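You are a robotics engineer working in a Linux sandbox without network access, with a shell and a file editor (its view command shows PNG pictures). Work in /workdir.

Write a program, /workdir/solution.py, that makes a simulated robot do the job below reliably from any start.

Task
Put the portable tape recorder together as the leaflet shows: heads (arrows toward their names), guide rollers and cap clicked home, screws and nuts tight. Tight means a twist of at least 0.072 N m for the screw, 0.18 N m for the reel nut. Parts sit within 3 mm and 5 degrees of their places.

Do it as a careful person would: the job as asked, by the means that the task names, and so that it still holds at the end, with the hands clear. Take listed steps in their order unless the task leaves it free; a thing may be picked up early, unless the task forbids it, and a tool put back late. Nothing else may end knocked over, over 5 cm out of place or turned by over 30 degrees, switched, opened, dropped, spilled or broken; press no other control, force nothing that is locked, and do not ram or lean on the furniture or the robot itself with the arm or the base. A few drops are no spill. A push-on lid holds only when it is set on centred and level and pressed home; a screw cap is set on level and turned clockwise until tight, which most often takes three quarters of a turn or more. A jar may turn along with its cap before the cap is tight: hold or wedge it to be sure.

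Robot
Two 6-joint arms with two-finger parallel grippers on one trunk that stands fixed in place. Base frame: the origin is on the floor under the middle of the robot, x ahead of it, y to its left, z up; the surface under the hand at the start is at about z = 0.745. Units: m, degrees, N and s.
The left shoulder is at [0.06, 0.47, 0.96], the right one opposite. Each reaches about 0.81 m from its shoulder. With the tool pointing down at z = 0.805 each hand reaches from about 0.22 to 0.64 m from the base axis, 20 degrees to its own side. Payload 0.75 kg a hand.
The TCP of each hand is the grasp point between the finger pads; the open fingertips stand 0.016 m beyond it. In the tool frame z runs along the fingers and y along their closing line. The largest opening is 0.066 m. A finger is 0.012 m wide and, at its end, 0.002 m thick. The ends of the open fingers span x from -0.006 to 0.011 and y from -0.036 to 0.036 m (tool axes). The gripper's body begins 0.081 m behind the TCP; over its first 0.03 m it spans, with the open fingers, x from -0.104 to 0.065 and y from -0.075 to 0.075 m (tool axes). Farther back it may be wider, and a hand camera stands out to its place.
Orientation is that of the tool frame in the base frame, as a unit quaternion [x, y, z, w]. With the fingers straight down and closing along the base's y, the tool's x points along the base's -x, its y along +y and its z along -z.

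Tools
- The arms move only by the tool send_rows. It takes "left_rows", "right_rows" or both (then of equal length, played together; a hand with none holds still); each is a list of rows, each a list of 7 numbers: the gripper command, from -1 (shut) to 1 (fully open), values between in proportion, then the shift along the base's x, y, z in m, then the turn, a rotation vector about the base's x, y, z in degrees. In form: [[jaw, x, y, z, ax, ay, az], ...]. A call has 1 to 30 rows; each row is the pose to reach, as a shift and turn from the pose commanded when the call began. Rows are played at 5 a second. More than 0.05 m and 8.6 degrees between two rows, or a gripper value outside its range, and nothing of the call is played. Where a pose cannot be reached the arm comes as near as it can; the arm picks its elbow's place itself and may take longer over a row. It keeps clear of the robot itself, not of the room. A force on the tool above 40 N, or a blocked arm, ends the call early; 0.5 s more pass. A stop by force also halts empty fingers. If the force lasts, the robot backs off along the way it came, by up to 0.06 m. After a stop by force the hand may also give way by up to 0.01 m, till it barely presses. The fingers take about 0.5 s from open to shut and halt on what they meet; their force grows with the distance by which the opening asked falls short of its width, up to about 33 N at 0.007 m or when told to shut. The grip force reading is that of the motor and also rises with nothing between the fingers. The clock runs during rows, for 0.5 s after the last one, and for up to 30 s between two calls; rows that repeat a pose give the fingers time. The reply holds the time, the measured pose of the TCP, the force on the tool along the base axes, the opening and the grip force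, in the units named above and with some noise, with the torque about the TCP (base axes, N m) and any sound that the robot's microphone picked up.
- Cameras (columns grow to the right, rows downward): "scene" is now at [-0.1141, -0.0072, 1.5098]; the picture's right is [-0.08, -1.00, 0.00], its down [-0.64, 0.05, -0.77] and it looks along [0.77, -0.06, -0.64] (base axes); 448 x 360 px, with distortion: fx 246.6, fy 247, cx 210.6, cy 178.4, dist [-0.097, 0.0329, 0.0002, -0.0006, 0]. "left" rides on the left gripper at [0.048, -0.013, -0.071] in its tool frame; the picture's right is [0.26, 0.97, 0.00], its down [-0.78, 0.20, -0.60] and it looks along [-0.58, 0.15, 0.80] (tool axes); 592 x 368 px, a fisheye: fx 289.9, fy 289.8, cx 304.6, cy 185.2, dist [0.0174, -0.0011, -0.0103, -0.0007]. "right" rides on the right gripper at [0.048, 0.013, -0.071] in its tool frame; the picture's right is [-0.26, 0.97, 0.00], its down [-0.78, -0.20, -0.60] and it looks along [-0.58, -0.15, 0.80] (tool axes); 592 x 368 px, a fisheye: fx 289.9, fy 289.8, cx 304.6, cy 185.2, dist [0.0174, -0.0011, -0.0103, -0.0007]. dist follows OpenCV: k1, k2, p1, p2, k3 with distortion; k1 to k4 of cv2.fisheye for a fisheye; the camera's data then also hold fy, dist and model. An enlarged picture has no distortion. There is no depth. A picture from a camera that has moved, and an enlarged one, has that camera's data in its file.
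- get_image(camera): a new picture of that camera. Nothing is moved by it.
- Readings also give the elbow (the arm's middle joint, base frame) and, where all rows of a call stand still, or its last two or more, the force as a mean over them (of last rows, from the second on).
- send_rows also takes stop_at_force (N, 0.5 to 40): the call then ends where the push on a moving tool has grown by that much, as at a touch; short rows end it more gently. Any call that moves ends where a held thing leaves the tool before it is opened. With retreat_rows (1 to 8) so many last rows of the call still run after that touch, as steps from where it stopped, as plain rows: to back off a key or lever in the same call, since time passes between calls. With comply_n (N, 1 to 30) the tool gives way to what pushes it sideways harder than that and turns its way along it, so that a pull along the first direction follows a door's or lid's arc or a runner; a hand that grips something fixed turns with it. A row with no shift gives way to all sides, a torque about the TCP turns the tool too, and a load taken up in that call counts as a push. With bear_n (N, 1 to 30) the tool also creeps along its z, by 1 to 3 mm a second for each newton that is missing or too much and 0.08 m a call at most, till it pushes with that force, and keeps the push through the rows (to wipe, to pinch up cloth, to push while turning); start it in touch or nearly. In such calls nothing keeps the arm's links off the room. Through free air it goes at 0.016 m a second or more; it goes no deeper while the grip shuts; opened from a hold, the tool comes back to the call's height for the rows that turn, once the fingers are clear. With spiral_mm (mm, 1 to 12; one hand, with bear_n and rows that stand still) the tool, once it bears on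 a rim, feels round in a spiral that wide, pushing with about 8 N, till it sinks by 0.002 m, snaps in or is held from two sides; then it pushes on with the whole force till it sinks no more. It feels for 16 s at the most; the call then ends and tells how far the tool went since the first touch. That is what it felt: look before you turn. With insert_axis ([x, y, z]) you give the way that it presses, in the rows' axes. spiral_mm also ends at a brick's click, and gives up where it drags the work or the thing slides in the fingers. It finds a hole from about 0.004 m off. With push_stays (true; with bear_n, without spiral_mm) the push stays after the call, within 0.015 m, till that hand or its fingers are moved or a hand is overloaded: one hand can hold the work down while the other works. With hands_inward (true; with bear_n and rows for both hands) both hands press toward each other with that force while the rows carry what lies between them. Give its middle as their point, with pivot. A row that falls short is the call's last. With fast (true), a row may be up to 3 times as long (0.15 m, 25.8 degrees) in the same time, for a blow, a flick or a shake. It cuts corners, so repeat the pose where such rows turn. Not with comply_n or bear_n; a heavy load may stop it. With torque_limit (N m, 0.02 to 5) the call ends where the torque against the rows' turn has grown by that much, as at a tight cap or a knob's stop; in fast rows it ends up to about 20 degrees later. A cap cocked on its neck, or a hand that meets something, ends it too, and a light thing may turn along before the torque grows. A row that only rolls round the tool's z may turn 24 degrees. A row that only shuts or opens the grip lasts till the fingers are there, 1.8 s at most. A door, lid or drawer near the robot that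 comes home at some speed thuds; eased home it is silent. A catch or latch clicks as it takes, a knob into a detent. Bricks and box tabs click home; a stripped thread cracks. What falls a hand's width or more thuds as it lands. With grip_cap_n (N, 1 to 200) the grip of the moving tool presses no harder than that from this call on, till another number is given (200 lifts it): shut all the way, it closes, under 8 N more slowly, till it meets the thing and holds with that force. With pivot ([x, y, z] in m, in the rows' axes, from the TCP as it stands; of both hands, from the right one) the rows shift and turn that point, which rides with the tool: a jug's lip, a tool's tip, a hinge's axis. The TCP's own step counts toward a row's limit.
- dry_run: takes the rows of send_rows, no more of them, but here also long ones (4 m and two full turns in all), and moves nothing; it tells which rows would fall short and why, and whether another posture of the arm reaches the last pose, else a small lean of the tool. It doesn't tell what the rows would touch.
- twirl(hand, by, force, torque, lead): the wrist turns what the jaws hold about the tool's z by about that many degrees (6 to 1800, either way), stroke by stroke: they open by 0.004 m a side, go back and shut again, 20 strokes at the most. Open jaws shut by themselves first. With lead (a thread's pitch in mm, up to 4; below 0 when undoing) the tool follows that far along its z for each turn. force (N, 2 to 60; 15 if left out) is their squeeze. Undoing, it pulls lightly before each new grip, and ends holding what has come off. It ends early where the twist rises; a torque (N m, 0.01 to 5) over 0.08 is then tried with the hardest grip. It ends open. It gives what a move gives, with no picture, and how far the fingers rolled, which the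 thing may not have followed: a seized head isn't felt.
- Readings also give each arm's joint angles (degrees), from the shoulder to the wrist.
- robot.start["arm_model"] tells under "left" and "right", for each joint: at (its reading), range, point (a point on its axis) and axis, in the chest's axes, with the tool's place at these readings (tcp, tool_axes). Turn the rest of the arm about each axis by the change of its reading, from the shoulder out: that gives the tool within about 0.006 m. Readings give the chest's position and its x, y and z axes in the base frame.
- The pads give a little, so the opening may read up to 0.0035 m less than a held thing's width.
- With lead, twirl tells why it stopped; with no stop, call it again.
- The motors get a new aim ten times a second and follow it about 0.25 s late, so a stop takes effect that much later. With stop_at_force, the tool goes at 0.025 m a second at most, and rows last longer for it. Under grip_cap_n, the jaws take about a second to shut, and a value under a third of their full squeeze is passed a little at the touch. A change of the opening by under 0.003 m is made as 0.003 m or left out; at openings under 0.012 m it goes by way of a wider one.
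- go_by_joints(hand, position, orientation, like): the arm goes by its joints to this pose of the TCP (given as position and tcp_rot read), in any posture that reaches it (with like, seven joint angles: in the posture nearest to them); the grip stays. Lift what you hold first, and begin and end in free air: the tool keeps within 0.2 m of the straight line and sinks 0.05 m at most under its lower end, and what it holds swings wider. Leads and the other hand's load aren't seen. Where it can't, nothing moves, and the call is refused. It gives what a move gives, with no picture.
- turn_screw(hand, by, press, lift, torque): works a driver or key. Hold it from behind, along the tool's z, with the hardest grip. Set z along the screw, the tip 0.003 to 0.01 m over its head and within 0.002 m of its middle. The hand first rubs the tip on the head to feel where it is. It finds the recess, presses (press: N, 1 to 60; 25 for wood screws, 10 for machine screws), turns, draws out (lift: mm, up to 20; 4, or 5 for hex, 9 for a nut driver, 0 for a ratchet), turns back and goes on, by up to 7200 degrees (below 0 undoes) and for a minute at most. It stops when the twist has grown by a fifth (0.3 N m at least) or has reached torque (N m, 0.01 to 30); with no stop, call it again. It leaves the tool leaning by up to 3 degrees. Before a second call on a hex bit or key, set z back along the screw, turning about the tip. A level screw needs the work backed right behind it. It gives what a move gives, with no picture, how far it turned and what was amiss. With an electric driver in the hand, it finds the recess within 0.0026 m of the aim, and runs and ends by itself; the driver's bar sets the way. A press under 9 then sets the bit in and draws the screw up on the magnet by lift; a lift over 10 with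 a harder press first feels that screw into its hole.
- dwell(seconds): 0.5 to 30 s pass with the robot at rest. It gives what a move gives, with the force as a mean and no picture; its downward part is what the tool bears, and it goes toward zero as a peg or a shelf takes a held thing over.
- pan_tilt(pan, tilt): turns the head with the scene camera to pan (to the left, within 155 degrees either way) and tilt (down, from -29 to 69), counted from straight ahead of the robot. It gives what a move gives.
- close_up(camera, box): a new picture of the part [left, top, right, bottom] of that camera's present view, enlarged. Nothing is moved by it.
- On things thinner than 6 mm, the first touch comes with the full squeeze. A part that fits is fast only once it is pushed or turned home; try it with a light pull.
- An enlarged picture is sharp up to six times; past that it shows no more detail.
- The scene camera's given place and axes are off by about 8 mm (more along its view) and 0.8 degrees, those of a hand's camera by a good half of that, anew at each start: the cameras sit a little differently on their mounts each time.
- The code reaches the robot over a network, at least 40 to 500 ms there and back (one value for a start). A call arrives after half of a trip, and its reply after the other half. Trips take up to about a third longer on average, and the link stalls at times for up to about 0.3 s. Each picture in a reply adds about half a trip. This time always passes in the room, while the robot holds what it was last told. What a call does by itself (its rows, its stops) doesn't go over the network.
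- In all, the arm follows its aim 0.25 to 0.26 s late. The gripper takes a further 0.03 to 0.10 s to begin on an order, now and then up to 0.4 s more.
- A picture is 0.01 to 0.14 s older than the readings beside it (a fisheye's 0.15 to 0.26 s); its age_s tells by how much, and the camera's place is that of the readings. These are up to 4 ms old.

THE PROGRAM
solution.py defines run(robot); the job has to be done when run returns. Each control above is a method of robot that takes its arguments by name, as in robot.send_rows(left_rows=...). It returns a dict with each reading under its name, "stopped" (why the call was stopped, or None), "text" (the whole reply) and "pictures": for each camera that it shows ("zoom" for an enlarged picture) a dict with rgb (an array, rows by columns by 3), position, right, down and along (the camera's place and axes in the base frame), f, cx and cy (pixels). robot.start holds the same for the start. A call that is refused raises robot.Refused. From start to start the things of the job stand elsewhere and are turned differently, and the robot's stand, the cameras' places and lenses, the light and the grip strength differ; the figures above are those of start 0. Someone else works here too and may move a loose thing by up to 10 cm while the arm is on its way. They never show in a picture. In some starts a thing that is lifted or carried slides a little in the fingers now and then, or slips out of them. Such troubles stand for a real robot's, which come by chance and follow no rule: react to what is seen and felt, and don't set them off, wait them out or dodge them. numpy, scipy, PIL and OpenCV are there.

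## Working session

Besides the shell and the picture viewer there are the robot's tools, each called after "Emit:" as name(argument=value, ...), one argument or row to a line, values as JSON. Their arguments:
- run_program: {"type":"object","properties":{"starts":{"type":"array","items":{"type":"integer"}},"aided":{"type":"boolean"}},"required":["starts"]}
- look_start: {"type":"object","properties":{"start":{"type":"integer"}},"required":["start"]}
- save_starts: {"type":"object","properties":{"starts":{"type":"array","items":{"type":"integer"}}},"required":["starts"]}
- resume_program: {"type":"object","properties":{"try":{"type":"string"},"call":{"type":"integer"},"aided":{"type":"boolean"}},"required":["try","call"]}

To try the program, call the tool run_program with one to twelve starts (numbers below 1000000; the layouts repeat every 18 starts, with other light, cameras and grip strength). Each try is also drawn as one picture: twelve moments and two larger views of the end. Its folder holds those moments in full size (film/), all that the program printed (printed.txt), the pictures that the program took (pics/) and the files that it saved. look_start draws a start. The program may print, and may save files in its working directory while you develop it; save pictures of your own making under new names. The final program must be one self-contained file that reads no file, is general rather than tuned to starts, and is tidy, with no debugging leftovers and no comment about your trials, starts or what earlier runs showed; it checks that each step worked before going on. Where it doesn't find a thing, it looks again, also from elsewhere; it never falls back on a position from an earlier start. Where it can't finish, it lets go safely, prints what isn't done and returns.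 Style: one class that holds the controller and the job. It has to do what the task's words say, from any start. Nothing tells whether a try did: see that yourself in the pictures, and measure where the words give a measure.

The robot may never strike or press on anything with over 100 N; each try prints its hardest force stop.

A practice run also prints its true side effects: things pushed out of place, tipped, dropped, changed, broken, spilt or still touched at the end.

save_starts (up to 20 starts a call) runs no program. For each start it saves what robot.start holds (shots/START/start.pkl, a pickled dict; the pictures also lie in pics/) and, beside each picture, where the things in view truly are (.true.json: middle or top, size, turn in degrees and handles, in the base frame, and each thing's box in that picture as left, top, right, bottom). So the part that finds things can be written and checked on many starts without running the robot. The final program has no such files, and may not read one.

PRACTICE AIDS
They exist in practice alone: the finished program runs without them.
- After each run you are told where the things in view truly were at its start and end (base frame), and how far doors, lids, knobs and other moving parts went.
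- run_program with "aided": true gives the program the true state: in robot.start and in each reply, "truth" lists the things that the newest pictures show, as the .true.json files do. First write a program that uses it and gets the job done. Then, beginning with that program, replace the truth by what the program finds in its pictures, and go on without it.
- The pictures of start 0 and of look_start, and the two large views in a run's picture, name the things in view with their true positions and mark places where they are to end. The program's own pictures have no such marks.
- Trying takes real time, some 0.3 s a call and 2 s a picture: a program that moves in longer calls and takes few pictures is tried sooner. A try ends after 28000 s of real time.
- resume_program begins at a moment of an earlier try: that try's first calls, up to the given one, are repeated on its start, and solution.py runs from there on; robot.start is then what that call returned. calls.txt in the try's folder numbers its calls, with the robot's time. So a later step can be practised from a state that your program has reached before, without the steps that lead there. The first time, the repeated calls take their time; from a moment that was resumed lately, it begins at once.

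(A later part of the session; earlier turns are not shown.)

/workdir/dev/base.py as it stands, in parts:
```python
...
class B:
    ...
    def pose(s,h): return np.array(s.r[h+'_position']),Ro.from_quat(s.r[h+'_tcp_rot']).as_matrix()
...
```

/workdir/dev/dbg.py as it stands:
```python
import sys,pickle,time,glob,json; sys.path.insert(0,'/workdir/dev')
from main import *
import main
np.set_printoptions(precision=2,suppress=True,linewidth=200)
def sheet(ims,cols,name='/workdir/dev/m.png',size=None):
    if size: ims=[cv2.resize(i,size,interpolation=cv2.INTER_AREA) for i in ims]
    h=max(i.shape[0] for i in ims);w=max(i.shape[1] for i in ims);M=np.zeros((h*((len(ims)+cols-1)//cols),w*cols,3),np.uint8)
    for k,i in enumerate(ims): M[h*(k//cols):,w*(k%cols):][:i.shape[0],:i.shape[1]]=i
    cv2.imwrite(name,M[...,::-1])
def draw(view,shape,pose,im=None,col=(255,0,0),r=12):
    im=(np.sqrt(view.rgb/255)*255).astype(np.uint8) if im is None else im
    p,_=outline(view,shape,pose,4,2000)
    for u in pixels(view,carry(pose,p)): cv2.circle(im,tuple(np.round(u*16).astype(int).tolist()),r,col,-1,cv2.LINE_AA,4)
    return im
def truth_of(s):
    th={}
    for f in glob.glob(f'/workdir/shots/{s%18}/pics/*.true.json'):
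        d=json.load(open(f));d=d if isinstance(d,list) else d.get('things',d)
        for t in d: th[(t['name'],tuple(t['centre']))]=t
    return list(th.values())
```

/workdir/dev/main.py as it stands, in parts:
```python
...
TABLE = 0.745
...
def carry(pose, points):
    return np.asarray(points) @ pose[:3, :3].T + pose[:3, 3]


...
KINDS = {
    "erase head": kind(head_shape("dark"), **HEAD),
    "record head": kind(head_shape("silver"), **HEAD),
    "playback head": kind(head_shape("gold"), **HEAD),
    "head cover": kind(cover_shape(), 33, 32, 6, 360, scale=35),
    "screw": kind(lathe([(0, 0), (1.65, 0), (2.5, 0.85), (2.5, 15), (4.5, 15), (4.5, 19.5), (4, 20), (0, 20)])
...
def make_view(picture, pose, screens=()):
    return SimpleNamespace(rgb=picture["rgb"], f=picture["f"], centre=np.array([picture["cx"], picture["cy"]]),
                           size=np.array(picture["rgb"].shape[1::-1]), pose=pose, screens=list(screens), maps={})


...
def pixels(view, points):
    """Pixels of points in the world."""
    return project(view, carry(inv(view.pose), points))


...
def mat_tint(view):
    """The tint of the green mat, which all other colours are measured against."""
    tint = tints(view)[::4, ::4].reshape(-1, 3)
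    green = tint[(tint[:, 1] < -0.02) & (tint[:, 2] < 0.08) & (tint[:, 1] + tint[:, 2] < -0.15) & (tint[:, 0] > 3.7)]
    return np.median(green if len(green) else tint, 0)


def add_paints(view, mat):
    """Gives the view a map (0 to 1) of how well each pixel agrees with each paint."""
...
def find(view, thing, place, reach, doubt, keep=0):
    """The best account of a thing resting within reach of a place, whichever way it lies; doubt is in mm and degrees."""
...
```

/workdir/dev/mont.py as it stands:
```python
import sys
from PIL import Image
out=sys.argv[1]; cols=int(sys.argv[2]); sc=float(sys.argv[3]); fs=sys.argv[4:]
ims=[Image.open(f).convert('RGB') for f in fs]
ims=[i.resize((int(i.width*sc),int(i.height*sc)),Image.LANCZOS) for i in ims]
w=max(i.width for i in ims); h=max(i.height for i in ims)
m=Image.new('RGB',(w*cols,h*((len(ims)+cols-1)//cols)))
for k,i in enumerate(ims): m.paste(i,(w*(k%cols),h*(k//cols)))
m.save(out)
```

```bash
cd /workdir/runs; f(){ grep -vE "look|  rec |fingers|state at|settle|  grip|held " $1/log.txt | cut -c1-175 | sed 's/  */ /g'; }; echo 5; f 021_start5 | tail -22; echo 59;  f 021_start59 | tail -8; echo 23;  f 021_start23 | sed -n '/= reel nut/,$p'
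```

```text
5
 ~~~~~~~~~~~^^^^^^^^^^^^^^^^^^^^^^^^^^^^^^^^^^^^
 File "/workdir/dev/harness.py", line 17, in g
 r=f(*a,**k)
 self.nudge(hand, goal)
 ~~~~~~~~~~^^^^^^^^^^^^
 File "/workdir/dev/main.py", line 1072, in nudge
 stopped = self.send(hand, [arm.aim + step])
 File "/workdir/dev/harness.py", line 17, in g
 r=f(*a,**k)
 File "/workdir/dev/main.py", line 1006, in send
 self.reply = self.robot.send_rows(**{hand + "_rows": rows.tolist()}, **options)
 ~~~~~~~~~~~~~~~~~~~~^^^^^^^^^^^^^^^^^^^^^^^^^^^^^^^^^^^^^^^^^^^^^^
 File "/workdir/dev/harness.py", line 63, in g
 r=f(**k);s.n+=1
 ~~~~~~~~~~~~^^
Refused: row 1 steps farther than a row can; nothing moved

 215 end [ 1.03 0.03 -0.14 -1.9 0.69 -1.16] [ 2.6 -2.2 6.7 0. -0.1 0. ] [-0.17 -0.14 0.17 0.47 -0.53 0.72] [-4.2 -1.1 6.1 0.4 0. 0.2] [-1. 1.1 -0.2 0. -0.
59
 ~~~~~~~~~~~~~~~~~~^^^^^^^^^^^^^^^^^^^^^^^^^^^^^^
 File "/workdir/dev/harness.py", line 17, in g
 r=f(*a,**k)
 File "/workdir/dev/main.py", line 1208, in sight_resting
 raise Mishap(f"the {thing.name} is not where it was")
main.Mishap: the record head is not where it was

 90 end [ 1.05 -0.07 0.01 -1.88 0.53 -1.32] [-2.3 -0.8 -4.5 0.3 0. 0.3] [-0.15 -0.18 0.25 0.46 -0.72 0.76] [ 8.1 -1.2 -0.4 -0.1 0.3 -0.3] [-1.6 1.5 -0.5 0. -0.
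23
 203 ===== reel nut
 203 TAKE reel nut left lean 20 cost 0.27 rise 0.0 last True end [0.56 0.12 0.84] 170 0
 211 rest reel nut True 0.81 moved [-0.98 -1.07 0.21] at [399.29 233.13 751.27] tilt 0.28
 215 rest reel nut True 0.63 moved [ 0.45 -0.9 -0.45] at [399.74 232.23 750.82] tilt 0.51
 239 slide 3 push None [ 0.36 -1.32 9.75] 0.5 F [-6. 4. 2.] M [0.03, -0.01, 0.05]
 240 slide 3 push None [-0.5 1.37 5.14] 0.2 F [-0. 1. 0.] M [0.03, -0.05, 0.07]
 242 swing 8 push 4 [0.66 1.14 4.69] 0.2 F [-4. 2. 5.] M [0.04, 0.01, 0.1]
 246 INSPECT reel nut 0.75 [0.16 0.5 5.51] yaw -150.97 tilt 0.29 truth []
 246 STROKE left -110 2.26 tilt 29.98
 252 INSPECT reel nut 0.66 [-0.71 -0.08 6.58] yaw -149.6 tilt 0.31 truth []
 264 swing 6 push 3 [ 1.13 5.59 13.47] F [ 0. -2. 7.] M [0.19, 0.12, 0.09]
 266 swing 6 push 3 [ 4.23 3.72 13.32] F [-3. 1. 2.] M [0.05, -0.18, 0.07]
 268 swing 6 push 3 [ 5.31 0.29 12.78] F [-6. 4. 2.] M [0.05, -0.14, 0.08]
 268 stroke 0 dz -1.14 Mtool [-0. 0.03 0. ]
 273 INSPECT reel nut 0.69 [-1.2 -0.32 6.46] yaw -150.63 tilt 1.21 truth []
 280 swing 6 push 3 [ 0.06 5.25 14.71] F [ 5. -4. 0.] M [0.26, 0.11, 0.11]
 282 swing 6 push 3 [ 3.23 3.96 14.55] F [-6. 2. 3.] M [0.11, -0.23, 0.08]
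 284 swing 6 push 3 [ 4.84 0.84 14.3 ] F [-8. 4. 4.] M [0.04, -0.1, 0.07]
 284 stroke 1 dz -0.46 Mtool [ 0.01 0.05 -0.01]
 290 INSPECT reel nut 0.64 [-0.94 -0.76 6.52] yaw -147.51 tilt 3.4 truth []
 296 swing 6 push 3 [-0.06 5.37 13.4 ] F [ 4. -2. 2.] M [0.18, -0.15, 0.09]
 298 swing 6 push 3 [ 3.25 4.16 13.35] F [-7. 5. 4.] M [0.08, -0.21, 0.09]
 300 swing 6 push 3 [ 4.78 1.07 13.06] F [-6. 4. 4.] M [0.16, -0.11, 0.08]
 300 stroke 2 dz -0.38 Mtool [ 0.03 0.02 -0.01]
 305 INSPECT reel nut 0.61 [-0.78 -0.88 6.22] yaw -150.62 tilt 3.34 truth []
 316 swing 6 push 3 [ 0.05 5.78 14.22] F [ 0. -3. 3.] M [0.18, 0.11, 0.12]
 318 swing 6 push 3 [ 3.29 4.45 13.91] F [-9. 5. 7.] M [0.0, -0.13, 0.02]
 320 swing 6 push 3 [ 5.08 1.23 13.51] F [-10. 6. 8.] M [0.04, -0.04, 0.09]
 320 stroke 3 dz -0.78 Mtool [-0.03 0.03 -0.06]
 325 INSPECT reel nut 0.65 [-0.72 -1. 5.96] yaw -148.78 tilt 2.85 truth []
 329 swing 6 push 3 [ 0.02 5.49 12.88] F [ 5. -4. 0.] M [0.2, -0.05, 0.07]
 330 swing 6 push 3 [ 3.27 4.23 12.67] F [-7. 2. 4.] M [0.0, -0.15, 0.05]
 332 swing 6 push 3 [ 4.95 1.12 12.52] F [-9. 4. 5.] M [-0.08, -0.08, 0.07]
 332 stroke 4 dz -0.24 Mtool [ 0.04 0.01 -0.03]
 338 INSPECT reel nut 0.65 [-0.7 -0.76 5.55] yaw -148.12 tilt 3.33 truth []
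 348 swing 6 push 3 [-0. 4.88 15.21] F [ 3. -3. 4.] M [0.21, 0.13, 0.09]
 350 swing 6 push 3 [ 3.03 3.54 15.02] F [-4. 2. 2.] M [-0.08, -0.18, 0.06]
 352 swing 6 push 3 [ 4.14 0.69 14.77] F [-4. 2. 3.] M [0.05, -0.17, 0.1]
 352 stroke 5 dz -0.38 Mtool [ 0.01 -0.01 -0. ]
 358 INSPECT reel nut 0.66 [-1.02 -0.91 5.39] yaw -148.05 tilt 2.9 truth []
 366 swing 6 push 3 [ 0.19 6.6 12.34] F [ 3. -4. 2.] M [0.33, -0.03, 0.08]
 368 swing 6 push 3 [ 4.11 5.05 12. ] F [-6. 3. 7.] M [0.07, -0.09, 0.06]
 370 swing 6 push 3 [ 5.93 1.31 11.78] F [-9. 5. 8.] M [0.06, -0.02, 0.14]
 370 stroke 6 dz -0.37 Mtool [ 0.09 0. -0.11]
 375 INSPECT reel nut 0.64 [-1. -0.65 5.15] yaw -147.78 tilt 2.14 truth []
 382 swing 6 push 3 [-0.04 5.68 12.83] F [ 5. -5. 2.] M [-0.05, -0.06, 0.07]
 384 swing 6 push 3 [ 3.13 4.22 12.64] F [-4. 2. 3.] M [-0.08, -0.15, 0.06]
 385 swing 6 push 3 [ 4.8 0.98 12.42] F [-5. 2. 3.] M [-0.06, -0.13, 0.07]
 385 stroke 7 dz -0.44 Mtool [-0.08 -0.02 -0. ]
 391 INSPECT reel nut 0.64 [-0.82 -0.96 4.41] yaw -149.55 tilt 3.03 truth []
 401 swing 6 push 3 [-0.24 4.43 10.63] F [ 2. -3. 3.] M [0.14, -0.08, 0.12]
 403 swing 6 push 3 [ 2.74 3.44 10.41] F [-8. 4. 9.] M [0.09, -0.04, 0.06]
 405 swing 6 push 3 [ 3.92 0.61 10.24] F [-7. 4. 7.] M [0.05, -0.13, 0.03]
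 405 stroke 8 dz -0.66 Mtool [-0.03 -0.01 0.04]
 410 INSPECT reel nut 0.67 [-0.53 -0.85 4.4 ] yaw -148.9 tilt 2.79 truth []
 420 swing 6 push 3 [ 0.05 4.61 12.57] F [ 7. -6. -1.] M [0.02, -0.03, 0.07]
 422 swing 6 push 3 [ 2.42 3.13 12.56] F [-1. 1. 0.] M [-0.03, -0.12, 0.08]
 424 swing 6 push 3 [ 3.9 0.63 12.17] F [-5. 2. -0.] M [-0.1, -0.2, 0.09]
 424 stroke 9 dz -0.34 Mtool [-0.05 -0.03 0.02]
 429 INSPECT reel nut 0.63 [-1.08 -0.91 4.2 ] yaw -149.24 tilt 3.18 truth []
 435 swing 6 push 3 [ 0.16 6.08 11.98] F [ 0. -3. 2.] M [0.19, 0.17, 0.15]
 437 swing 6 push 3 [ 3.82 4.75 11.87] F [-7. 5. 4.] M [0.04, -0.12, 0.05]
 439 swing 6 push 3 [ 5.55 1.1 11.29] F [-11. 5. 5.] M [0.13, -0.01, 0.11]
 439 stroke 10 dz -0.65 Mtool [-0.06 0.01 -0.09]
 444 INSPECT reel nut 0.56 [-0.93 -0.52 3.91] yaw -150.25 tilt 2.9 truth []
 451 swing 6 push 3 [-0.13 4.62 12.04] F [ 6. -6. 1.] M [0.06, 0.04, 0.09]
 453 swing 6 push 3 [ 2.62 3.6 11.92] F [-6. 3. 5.] M [0.03, -0.18, 0.08]
 455 swing 6 push 3 [ 3.94 0.7 11.46] F [-6. 3. 6.] M [-0.03, -0.03, 0.06]
 455 stroke 11 dz -0.55 Mtool [-0.05 0.01 -0.04]
 460 INSPECT reel nut 0.63 [-0.79 -0.7 3.57] yaw -148.71 tilt 2.86 truth []
 465 swing 6 push 3 [ 0.1 5.23 12.29] F [ 4. -5. 1.] M [0.18, 0.04, 0.08]
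 467 swing 6 push 3 [ 3.44 3.72 11.79] F [-5. 2. 3.] M [0.21, -0.24, 0.03]
 469 swing 6 push 3 [ 4.46 0.8 11.61] F [-6. 2. 4.] M [-0.01, -0.34, 0.12]
 469 stroke 12 dz -0.44 Mtool [0.01 0.13 0.06]
 474 INSPECT reel nut 0.71 [-1.06 -0.34 2.79] yaw -150.74 tilt 0.98 truth []
 480 swing 6 push 3 [0.08 5.61 9.95] F [ 4. -4. 1.] M [0.13, 0.19, 0.1]
 482 swing 6 push 3 [3.4 3.71 9.94] F [-5. 3. 2.] M [0.1, -0.09, 0.07]
 484 swing 6 push 3 [4.78 0.58 9.7 ] F [-5. 2. 2.] M [0.11, 0.36, 0.12]
 484 stroke 13 dz -0.37 Mtool [-0.05 0. -0.28]
 489 INSPECT reel nut 0.64 [-0.93 -0.81 2.76] yaw -149.32 tilt 3.03 truth []
 496 INSPECT reel nut 0.65 [-0.33 -0.11 1.81] yaw -149.21 tilt 0.75 truth []
 496 end [ 0.95 0.11 -0.24 -1.95 0.62 -1.3 ] [ 0.9 -3.9 -0.1 0.1 0. 0.5] [-0.17 -0.19 0.19 0.43 -0.46 0.66] [ 2.8 2. -5.8 0.2 0.1 -0.1] [-0. 1.2 0. -0. -0.
```

```bash
cd /workdir/runs; f(){ grep -vE "look|  rec |fingers|state at|settle|  grip|held |File|\^\^|r=f" $1/log.txt | cut -c1-150 | sed 's/  */ /g'; }; echo 6; f 021_start6 | sed -n '/= head cover/,$p' | awk '!/swing/ || c++<4' | sed 's/truth \[\]//' | head -70; echo 5; f 021_start5 | sed -n '/= screw/,$p' | head -14
```

```text
6
 80 ===== head cover
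 80 TAKE head cover right lean -45 cost 1.47 rise 0.0 last True end [ 0.54 -0.02 0.81] -92 0
 93 rest head cover True 0.92 moved [ 1.99 2.14 -0.44] at [ 395.99 -109.86 761.56] tilt 0.85
 98 rest head cover True 0.96 moved [ 0.03 0.31 -0.78] at [ 396.02 -109.55 760.78] tilt 0.18
 129 slide 3 push None [ 1.44 -0.98 26.42] 0.8 F [-3. -2. 0.] M [-0.03, 0.01, -0.04]
 130 slide 3 push None [ 0.25 0.58 24.63] 0.2 F [2. 1. 1.] M [-0.09, 0.05, 0.0]
 131 slide 3 push None [ 0.39 0.71 22.58] 0.2 F [0. 0. 1.] M [-0.1, 0.04, 0.03]
 133 slide 3 push None [ 0.61 1.09 20.93] 0.2 F [0. 2. 1.] M [-0.07, 0.0, 0.02]
 134 slide 3 push None [ 1.51 -1.11 14.28] 0.8 F [-7. -5. 0.] M [0.04, -0.01, -0.07]
 136 slide 3 push None [ 0.4 0.34 11.72] 0.3 F [1. 0. 1.] M [-0.1, 0.05, 0.01]
 137 slide 3 push None [ 0.72 -0.01 8.13] 0.3 F [3. 1. 2.] M [-0.07, 0.03, 0.0]
 138 slide 3 push None [0.58 0.03 5.3 ] 0.3 F [ 0. -1. 1.] M [-0.08, 0.02, 0.0]
 140 slide 3 push None [ 0.51 -0.08 3.31] 0.4 F [ 1. -0. 1.] M [-0.05, 0.03, 0.03]
 141 slide 3 push None [0.31 0.18 1.75] 0.3 F [ 0. -0. 2.] M [-0.04, 0.09, 0.03]
 142 slide 3 push None [0.06 0.19 1.59] 0.3 F [-1. -1. 3.] M [-0.25, 0.03, -0.03]
 147 slide 17 push 3 [ 0.25 -0.08 0.87] 0.4 F [-2. -2. 5.] M [0.28, 0.05, 0.15]
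 151 INSPECT head cover 0.93 [0.66 0.06 0.52] yaw -0.13 tilt 0.57 truth [([0.9, -0.1, 0.5], -92.0, 0)]
 151 ===== screw
 151 TAKE screw left lean 40 cost 1.34 rise 0.0 last True end [0.54 0.05 0.83] -42 0
 164 ## 78 ["left hand out of reach, approached as far as the arm can: row 7 (row 7: the arm would meet the robot's body; short by 0.011 m and 5.0
 167 rest screw False 0.7 moved [ 3.21 4.3 -0.37] at [301.21 1.3 748.51] tilt 81.08
 167 TAKE screw right lean 50 cost 1.98 rise 0.0 last True end [0.54 0.05 0.83] 68 0
 180 rest screw True 0.62 moved [-1.67 -2.39 0.35] at [299.54 -1.1 748.85] tilt 80.99
 184 rest screw True 0.54 moved [0.1 0.87 0.42] at [299.63 -0.23 749.28] tilt 80.93
 210 slide 3 push None [ 1.02 0.99 12.87] 0.1 F [-1. -1. 3.] M [-0.07, 0.03, 0.04]
 211 slide 3 push None [0.28 0.67 8.67] 0.0 F [-1. -0. 2.] M [-0.03, 0.08, 0.0]
 213 swing 8 push 4 [-0.05 -0.36 4.48] 0.5 F [3. 1. 1.] M [0.17, -0.04, 0.17]
 218 INSPECT screw 0.42 [0.07 0.03 3.63] yaw 110.27 tilt 0.77 truth [([-0.1, -0.4, 4.5], -144.0, 0)]
 218 STROKE left -100 2.81 tilt 40.0
 230 INSPECT screw 0.52 [0.15 0.17 4.37] yaw 110.3 tilt 2.0 truth [([-0.1, -0.4, 4.5], -144.0, 0)]
 238 swing 6 push 3 [ 2.77 4.35 22.58] F [ 5. -5. 2.] M [0.09, -0.02, 0.03]
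 240 swing 6 push 3 [ 5.31 1.91 22.99] F [ 2. -2. 1.] M [-0.04, -0.19, 0.05]
 242 swing 6 push 3 [ 6.34 -0.87 23.11] F [-2. -2. 1.] M [-0.1, -0.12, 0.13]
 242 stroke 0 dz -0.05 Mtool [ 0.04 0.05 -0.02]
 247 INSPECT screw 0.49 [0.28 0.14 4.03] yaw 111.0 tilt 2.11 truth [([-0.1, -0.4, 3.5], 114.0, 0)]
 262 stroke 1 dz -0.08 Mtool [ 0.03 -0.01 -0.02]
 268 INSPECT screw 0.49 [0.39 0.12 3.7 ] yaw 110.44 tilt 1.27 truth [([-0.1, -0.4, 3.5], 16.0, 0)]
 282 stroke 2 dz -0.21 Mtool [ 0.03 0.01 -0.07]
 287 INSPECT screw 0.49 [0.19 0.17 3.9 ] yaw 110.46 tilt 1.75 truth [([-0.1, -0.4, 3.5], -84.0, 0)]
 296 stroke 3 dz -0.27 Mtool [ 0.02 0.04 -0.07]
 302 INSPECT screw 0.48 [0.18 0.12 3.79] yaw 109.87 tilt 1.65 truth [([-0.1, -0.4, 3.5], 176.0, 0)]
 313 stroke 4 dz -0.23 Mtool [-0.05 0.05 -0.07]
 318 INSPECT screw 0.47 [0.32 0.16 3.2 ] yaw 110.73 tilt 2.62 truth [([-0.1, -0.4, 3.5], 73.0, 0)]
 330 stroke 5 dz -0.22 Mtool [-0.04 0.01 -0.06]
 335 INSPECT screw 0.48 [0.25 0.17 3.14] yaw 110.91 tilt 2.32 truth [([-0.1, -0.4, 2.5], -25.0, 0)]
 345 stroke 6 dz -0.42 Mtool [-0.01 0.03 0. ]
 351 INSPECT screw 0.45 [0.26 0.12 2.71] yaw 110.47 tilt 2.2 truth [([-0.1, -0.4, 2.5], -128.0, 0)]
 361 stroke 7 dz 0.0 Mtool [ 0.05 0.03 -0.06]
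 366 INSPECT screw 0.43 [0.26 0.16 2.48] yaw 110.84 tilt 2.77 truth [([-0.1, -0.4, 2.5], 133.0, 0)]
 376 stroke 8 dz -0.71 Mtool [ 0.04 -0.01 -0.01]
 382 INSPECT screw 0.46 [0.19 0.15 2.52] yaw 109.77 tilt 2.2 truth [([-0.1, -0.4, 2.5], 31.0, 0)]
 394 stroke 9 dz -0.32 Mtool [-0.03 0.01 -0.03]
 400 INSPECT screw 0.42 [0.23 0.16 2.2 ] yaw 111.06 tilt 2.42 truth [([-0.1, -0.4, 1.5], -67.0, 0)]
 412 stroke 10 dz -0.17 Mtool [-0.03 0.05 -0.01]
 417 INSPECT screw 0.53 [0.07 0.04 1.69] yaw 109.98 tilt 2.07 truth [([-0.1, -0.4, 1.5], -165.0, 0)]
 428 stroke 11 dz 0.18 Mtool [ 0.06 0.02 -0.03]
 434 INSPECT screw 0.39 [0.17 0.1 1.99] yaw 110.76 tilt 1.47 truth [([-0.1, -0.4, 1.5], 97.0, 0)]
 446 stroke 12 dz -0.13 Mtool [ 0. 0. -0.05]
 451 INSPECT screw 0.38 [0.33 0.18 2.32] yaw 110.22 tilt 1.51 truth [([-0.1, -0.4, 1.5], -5.0, 0)]
 461 stroke 13 dz 0.18 Mtool [ 0.02 -0.02 -0.05]
 466 INSPECT screw 0.57 [0.18 0.06 1.71] yaw 110.25 tilt 1.21 truth [([-0.1, -0.4, 1.5], -106.0, 0)]
 482 INSPECT screw 0.49 [0.21 0.1 1.72] yaw 110.3 tilt 1.56 truth [([-0.1, -0.4, 1.5], -111.0, 0)]
 482 end [ 0.55 -0.26 0.11 -1.33 -0.37 -1.63] [-1.2 -2. 2.5 0.7 0.3 0.4] [-1.75 -0.12 -0.1 4.4 0.1 2.32] [ -0.3 -2.2 -12.7 0.1 -0.4 
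5
 200 ===== screw
 200 TAKE screw left lean 80 cost 3.43 rise 0.0 last False end [0.45 0.29 0.75] 45 81
 206 rest screw False 0.58 moved [ 1.6 -1.96 0.37] at [299.6 57.04 749.25] tilt 80.87
 206 TAKE screw left lean 40 cost 1.15 rise 0.0 last True end [0.46 0.13 0.83] -80 0
 206 ## 117 ["left hand out of reach, approached as far as the arm can: row 20 (row 20: the arm would meet the robot's body; short by 0.002 m and 
 213 rest screw True 0.52 moved [ 0.93 1.35 -0.67] at [300.52 58.39 748.58] tilt 81.0
 213 ## 120 ["left hand out of reach, approached as far as the arm can: row 1 (row 1: the arm would meet the robot's body; short by 0.032 m and 7.
 215 Traceback (most recent call last):
 try: job(s)
 thing=s.insert(seat);dump(s)
 hand, goal = self.fetch(seat)
 if self.take(thing, leg):
 self.nudge(hand, goal)
 stopped = self.send(hand, [arm.aim + step])
```

```bash
cd /workdir/runs; f(){ grep -vE "look|  rec |fingers|state at|settle|  grip|held |File|\^\^|r=f" $1/log.txt | cut -c1-150 | sed 's/  */ /g; s/ M \[.*//; s/push None//'; }; echo 24; f 021_start24 | sed -n '/= empty reel/,$p' | tail -n 14;  echo 41; f 021_start41 | sed -n '/= pinch/,$p' | grep -v " rest"; echo 42; f 021_start42 | sed -n '/= pinch/,$p' | head -20
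```

```text
24
 262 slide 3  [-0.62 1.05 1.53] 0.2 F [-3. 3. 2.]
 267 slide 17 push 3 [-0.43 0.66 0.36] 0.2 F [ 6. -4. -1.]
 272 INSPECT empty reel 0.79 [0.31 0.63 0.61] yaw 110.19 tilt 0.43 truth [([-0.7, -0.0, 0.4], -102.0, 0)]
 272 ===== reel nut
 272 TAKE reel nut left lean 50 cost 2.8 rise 0.0 last True end [0.64 0.03 0.84] -12 0
 282 Traceback (most recent call last):
 try: job(s)
 thing=s.insert(seat);dump(s)
 hand, goal = self.fetch(seat)
 if self.take(thing, leg):
 raise Mishap(f"the {thing.name} is not where it was")
main.Mishap: the reel nut is not where it was

 282 end [ 0.48 -0.02 -0.22 -1.46 -0.2 -1.65] [-2.8 0.3 1.5 0.5 0.6 0.3] [-1.83 -0.29 0.14 4.37 0.12 1.94] [-1. 2.4 8.4 -0.2 -0.1 0.1]
41
 129 ===== pinch roller
 129 TAKE pinch roller right lean 10 cost 0.02 rise 0.0 last True end [ 0.44 -0.03 0.81] 30 0
 161 slide 3  [-0.43 3.16 27.68] 0.9 F [-1. -1. 1.]
 165 slide 17 push 3 [-1.29 -0.01 23.89] 0.1 F [ 2. 3. -0.]
 166 slide 3  [-2.06 0.67 23.89] 0.3 F [0. 0. 4.]
 170 slide 17 push 3 [ 0.07 0.74 20.1 ] 0.3 F [-3. -6. -1.]
 172 slide 3  [-0.51 1.44 20.04] 0.4 F [-1. -1. 5.]
 176 slide 17 push 3 [ 0.03 0.69 16.81] 0.3 F [-3. -5. -1.]
 177 slide 3  [-0.53 1.11 15.2 ] 0.4 F [-2. -4. 2.]
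 178 slide 3  [-0.67 0.95 14.71] 0.4 F [-2. -4. 2.]
 191 slide 3  [-1.94 -0.03 25.2 ] 0.5 F [1. 1. 2.]
 195 slide 17 push 3 [ 0.69 -0.32 23.9 ] 0.0 F [-2. -1. 1.]
 196 slide 3  [-0.49 1.09 22.95] 0.3 F [2. 2. 1.]
 200 slide 17 push 3 [-0.09 0.68 19.44] 0.2 F [-3. -4. -3.]
 201 slide 3  [-0.64 1.02 17.37] 0.2 F [2. 2. 1.]
 202 slide 3  [-0.67 0.98 16. ] 0.3 F [2. 2. 2.]
 207 slide 17 push 3 [-0.06 0.82 12.76] 0.1 F [-2. -2. -2.]
 208 slide 3  [-0.51 0.98 11.34] 0.3 F [2. 2. 2.]
 225 slide 3  [-1.64 0.88 26.03] 0.6 F [-0. -1. 1.]
 229 slide 17 push 3 [ 0.58 -0.82 23.89] 0.2 F [-6. -6. 1.]
 230 slide 3  [-1.52 2.45 23.99] 0.8 F [1. 1. 2.]
 234 slide 17 push 3 [ 0.2 0.49 21.35] 0.1 F [-3. -4. -0.]
 236 slide 3  [-0.49 1.11 21.24] 0.3 F [-1. -2. 3.]
 240 slide 17 push 3 [ 0.23 0.58 19.03] 0.3 F [-4. -6. -1.]
 241 slide 3  [-0.45 1.02 18.23] 0.5 F [1. 1. 2.]
 257 slide 3  [-0.03 -1.76 24.58] 0.3 F [-6. -5. 4.]
 258 slide 3  [ 0.14 0.55 19.87] 0.1 F [1. 0. 1.]
 259 slide 3  [ 0.15 0.68 16.44] 0.2 F [-2. -3. 2.]
 260 slide 3  [ 0.2 0.73 12.17] 0.2 F [-2. -2. 2.]
 262 slide 3  [0.17 0.64 7.3 ] 0.2 F [3. 2. 1.]
 263 slide 3  [0.06 0.59 3.42] 0.2 F [2. 2. 1.]
 264 slide 3  [0.24 0.7 0.57] 0.2 F [-1. -1. 5.]
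 269 INSPECT pinch roller 0.73 [ 0.12 0.33 -0.68] yaw 121.41 tilt 0.66 truth [([-0.0, -0.5, 0.9], -151.0, 0)]
 269 ===== roller cap
 269 TAKE roller cap right lean 10 cost 0.02 rise 0.0 last True end [ 0.44 -0.03 0.83] 50 0
 312 slide 3  [ 0.01 -0.45 6.19] 0.2 F [1. 0. 2.]
 313 slide 3  [-0.11 0.26 2.12] 0.2 F [2. 2. 4.]
 315 press 3 push 10 [-0.1 0.36 1.87] 0.4 F [ 1. 0. 16.]
 316 press 3 push 14 [-0.09 0.31 1.8 ] 0.6 F [ 3. 4. 18.]
 317 press 3 push 18 [-0.08 0.23 1.68] 0.8 F [ 2. 1. 22.]
 317 ## 232 ['heard: snap']
 318 press 3 push 21 [-0.1 0.24 0.74] 1.1 F [ 4. 5. 27.]
 319 press 2  [-0.23 0.23 0.75] 1.1 F [1. 0. 6.]
 324 INSPECT roller cap 0.9 [ 0.16 -0.01 0.99] yaw 140.36 tilt 0.4 truth [([-0.0, -0.5, 0.6], 73.0, 0)]
 324 ===== guide roller
 324 TAKE guide roller left lean -5 cost 0.0 rise 0.0 last True end [0.47 0.18 0.81] -90 0
 369 slide 3  [ 1.36 1.13 17.78] 0.2 F [-4. 2. 4.]
 370 slide 3  [ 1.35 1.2 17.7 ] 0.2 F [-0. 2. 6.]
 374 slide 17 push 3 [-0.1 -0.4 14.75] 0.2 F [ 3. -2. -2.]
 376 slide 3  [ 0.44 0.26 12.65] 0.2 F [-2. 3. 2.]
 377 slide 3  [0.52 0.2 9.78] 0.1 F [-2. 2. 3.]
 378 slide 3  [0.52 0.25 7.08] 0.1 F [-2. 2. 2.]
 379 slide 3  [0.48 0.31 5.01] 0.1 F [-4. 2. 4.]
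 380 press 3 push 10 [0.36 0.25 2.31] 0.1 F [ 1. -2. 11.]
 382 press 3 push 14 [0.58 0.47 2.06] 0.1 F [ 2. -2. 17.]
 383 press 3 push 18 [0.53 0.38 2. ] 0.3 F [ 2. -2. 20.]
 384 press 3 push 21 [0.6 0.66 1.55] 0.4 F [ 1. -2. 22.]
 384 ## 289 ['heard: snap']
 385 press 3 push 25 [ 0.52 0.31 -0.37] 0.5 F [ 0. -1. 25.]
 386 press 2  [ 0.46 0.11 -0.26] 0.5 F [-3. 3. -0.]
 391 INSPECT guide roller 0.69 [0.01 0. 1.2 ] yaw -0.22 tilt 0.53 truth [([0.0, -0.5, 0.5], 114.0, 0)]
 391 end [ 1. 0. -0.07 -1.81 0.6 -1.35] [-2.8 -1. -9.1 -0.4 0.1 0.1] [-0.05 0.07 -0.11 0.29 -0.41 0.83] [-2. -1.4 6.7 0.5 -0.3 -0.1]
42
 142 ===== pinch roller
 142 TAKE pinch roller right lean 30 cost 0.46 rise 0.0 last True end [ 0.51 -0.12 0.81] -2 0
 146 rest pinch roller True 0.72 moved [ 4.47 3.74 -0.38] at [437.47 69.74 752.17] tilt 0.84
 149 rest pinch roller True 0.59 moved [-0.22 -0.08 0.83] at [437.26 69.67 752.99] tilt 3.53
 177 slide 3  [-1.01 -0.69 23.29] 0.1 F [-5. -5. 2.]
 178 slide 3  [-0.41 0.88 22.39] 0.4 F [-2. -0. 4.]
 182 slide 17 push 3 [ 0.01 0.67 20.21] 0.1 F [-1. -2. 1.]
 184 slide 3  [ 0.5 1.51 18.43] 0.2 F [-1. -1. 3.]
 185 slide 3  [ 0.37 1.6 15.8 ] 0.4 F [ 0. -1. 2.]
 186 slide 3  [-0.1 1.49 15.3 ] 0.4 F [-0. -0. 2.]
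 190 slide 17 push 3 [-0.13 1.35 14.96] 0.3 F [ 1. -1. 3.]
 191 slide 3  [-0.1 1.55 14.43] 0.3 F [-4. -5. 4.]
 195 slide 17 push 3 [-0.04 1.56 14.18] 0.2 F [ 0. -3. 2.]
 196 slide 3  [-0.06 1.59 14. ] 0.5 F [-1. 0. 5.]
 213 slide 3  [ 1.31 0.31 22.66] 0.1 F [-3. -4. 3.]
 214 slide 3  [ 0.53 1.06 19.05] 0.2 F [-2. -3. 3.]
 215 slide 3  [ 0.17 1.44 16.1 ] 0.1 F [-2. -3. 2.]
 216 slide 3  [-0.13 1.6 15.99] 0.3 F [-5. -4. 5.]
 220 slide 17 push 3 [ 0.06 1.35 14.45] 0.2 F [0. 0. 2.]
 222 slide 3  [-0.08 1.67 14.34] 0.5 F [-2. -1. 6.]
```

View /workdir/runs/021_start42/film.png

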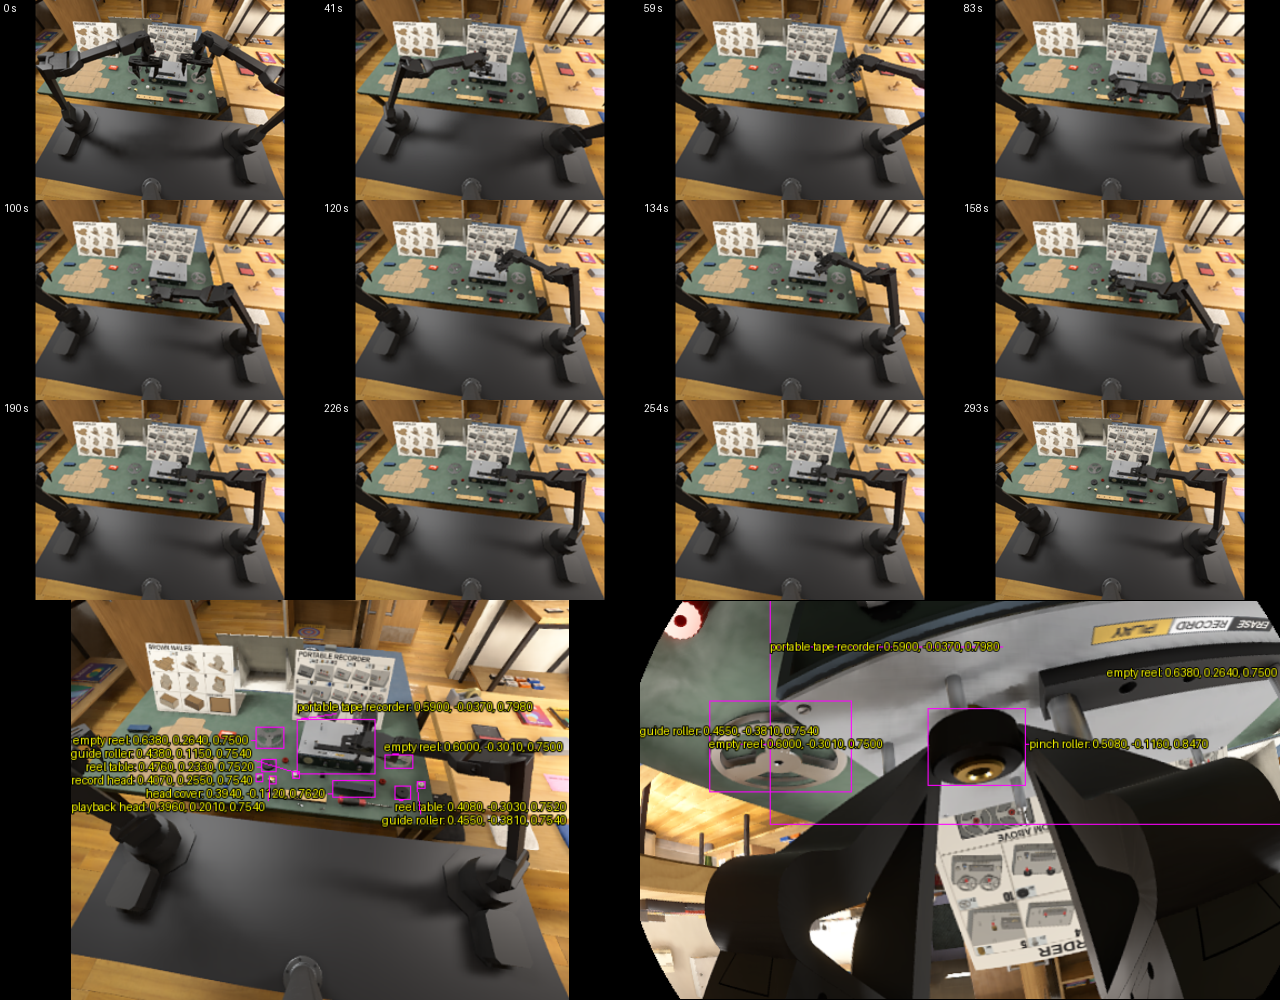

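```bash
cd /workdir/runs; sed -n '/= pinch/,/slide/p' 021_start42/log.txt | grep -E "look|held|rest|settle" | cut -c1-140; grep -E "look" 021_start24/log.txt | tail -1;  grep -E "look" 021_start59/log.txt | tail -1; grep -E "TAKE" 021_start59/log.txt; ls 021_start42/v*.jpg | sed -n 11,16p; python3 ../dev/mont.py /tmp/m.png 3 0.75 021_start42/v01[2-5]*.jpg $(ls 021_start24/v*.jpg | tail -1) $(ls 021_start59/v*.jpg | tail -1)
```

```text
   146 look right -> v012
   146   rest pinch roller True 0.72 moved [ 4.47  3.74 -0.38] at [437.47  69.74 752.17] tilt 0.84
   149   settle 2 calls, miss [-0.12  0.7  -0.31] of 1.5
   149 look right -> v013
   149   rest pinch roller True 0.59 moved [-0.22 -0.08  0.83] at [437.26  69.67 752.99] tilt 3.53
   152   settle 3 calls, miss [-0.21 -0.16  0.09] of 0.6
   163   settle 13 calls, miss [ 0.46  0.81 -0.03] of 0.6
   169 look right -> v014
   169   held 0.58 grip at [ 2.8  -0.16 11.59] slid [-0.81 -0.16  1.16] [ 0.5  9.4 -0.5] gap 26.5
   170   settle 1 calls, miss [-0.17 -0.44  0.83] of 1
   171 look right -> v015
   171   held 0.57 grip at [ 2.79 -0.22 11.67] slid [-0.01 -0.06  0.08] [ 0.4  0.1 -0.3] gap 26.5
   176   settle 6 calls, miss [ 0.22 -0.29 -0.94] of 0.5
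    if not self.sight_resting(self.look(hand), thing, 0.02):
    if not self.sight_resting(self.look(hand), thing, 0.02):
    79 TAKE record head left lean -95 cost 3.84 rise 0.0 last False end [0.46 0.28 0.75] 75 90
021_start42/v011_right.jpg
021_start42/v012_right.jpg
021_start42/v013_right.jpg
021_start42/v014_right.jpg
021_start42/v015_right.jpg
021_start42/v016_right.jpg
```

View /tmp/m.png

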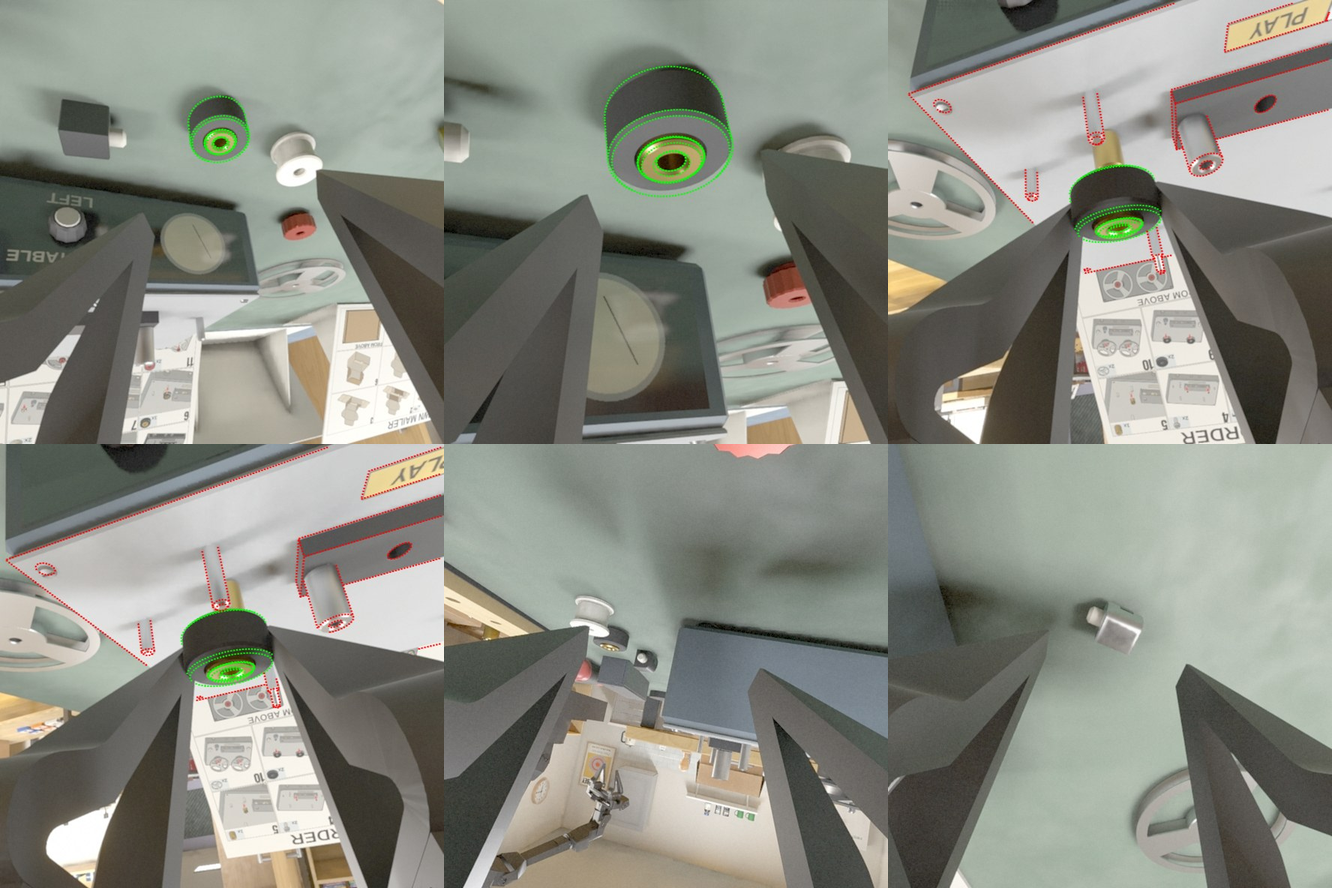

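```bash
cd /workdir/dev; cat > /tmp/z.py <<'EOF'
from dbg import *
def crop(f,c,r,g=.5):
    d=pickle.load(open(f,'rb'));im=d['rgb'][c[1]-r:c[1]+r,c[0]-r:c[0]+r];return cv2.resize(((im/255)**g*255).astype(np.uint8),(440,440),interpolation=cv2.INTER_CUBIC)
sheet([crop('/workdir/runs/021_start42/v013.pkl',(300,175),100),crop('/workdir/runs/021_start42/v015.pkl',(302,270),75),crop(sorted(glob.glob('/workdir/runs/021_start59/v*.pkl'))[-1],(303,243),55,.8)],3,'/tmp/m.png')
d=pickle.load(open(sorted(glob.glob('/workdir/runs/021_start59/v*.pkl'))[-1],'rb'));v=make_view(d,d['pose']);print(mat_tint(v));add_paints(v,mat_tint(v))
p=[t for t in d['things'] if t[0]=='record head'][0][1];k=KINDS['record head'];m=carry(p,k.middle);print(m,pixels(v,m))
t=time.time();r=find(v,k,np.r_[m[:2],TABLE],.02,((2,2,1.5),(1,1,6)));print(r.score,r.colour,carry(r.pose,k.middle),r.pose[:3,:3],time.time()-t)
print({n:round(float(a[245,305]),2) for n,a in v.paints.items()})
EOF
PYTHONPATH=. python3 /tmp/z.py
```

```text
Traceback (most recent call last):
  File "/tmp/z.py", line 1, in <module>
    from dbg import *
  File "/workdir/dev/dbg.py", line 2, in <module>
    from main import *
  File "/workdir/dev/main.py", line 7, in <module>
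    import cv2
ModuleNotFoundError: No module named 'cv2'
```

View /tmp/m.png

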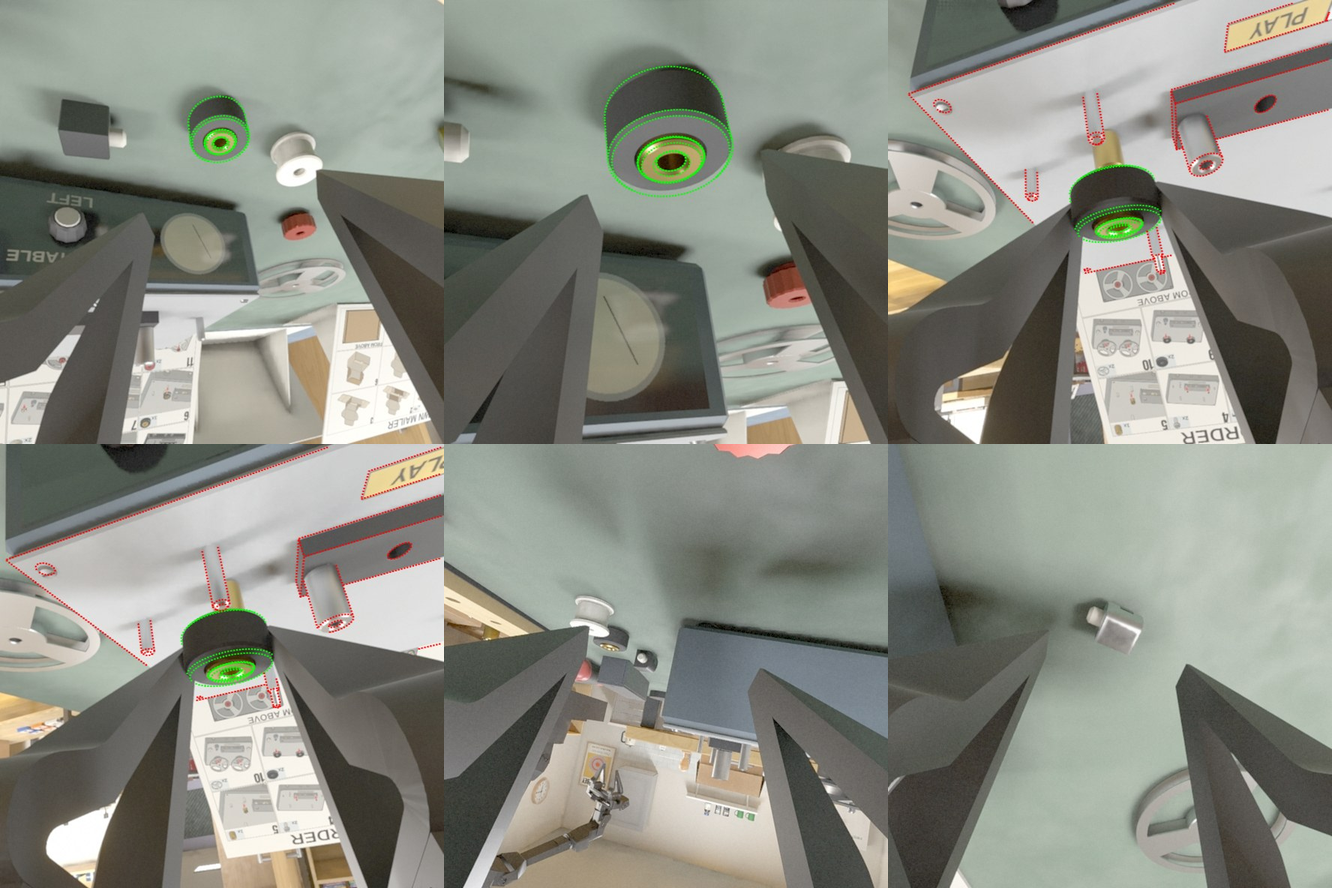

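```bash
cd /workdir/dev; sed -i '1i import sys;sys.path.insert(0,"/workdir/dev")' /tmp/z.py; python3 /tmp/z.py
```

```text
[ 4.84 -0.12 -0.15]
[0.52 0.28 0.75] [293.88 237.17]
0.2795401448954517 0.6030371785163879 [0.52 0.29 0.75] [[ 0.    0.47  0.88]
 [ 0.    0.88 -0.47]
 [-1.    0.    0.  ]] 1.1045770645141602
{'mat': 0.0, 'gap': 0.5, 'white': 0.01, 'deck': 0.68, 'dark': 0.61, 'steel': 0.99, 'silver': 0.77, 'gold': 0.0, 'red': 0.01, 'blue': 0.0}
```

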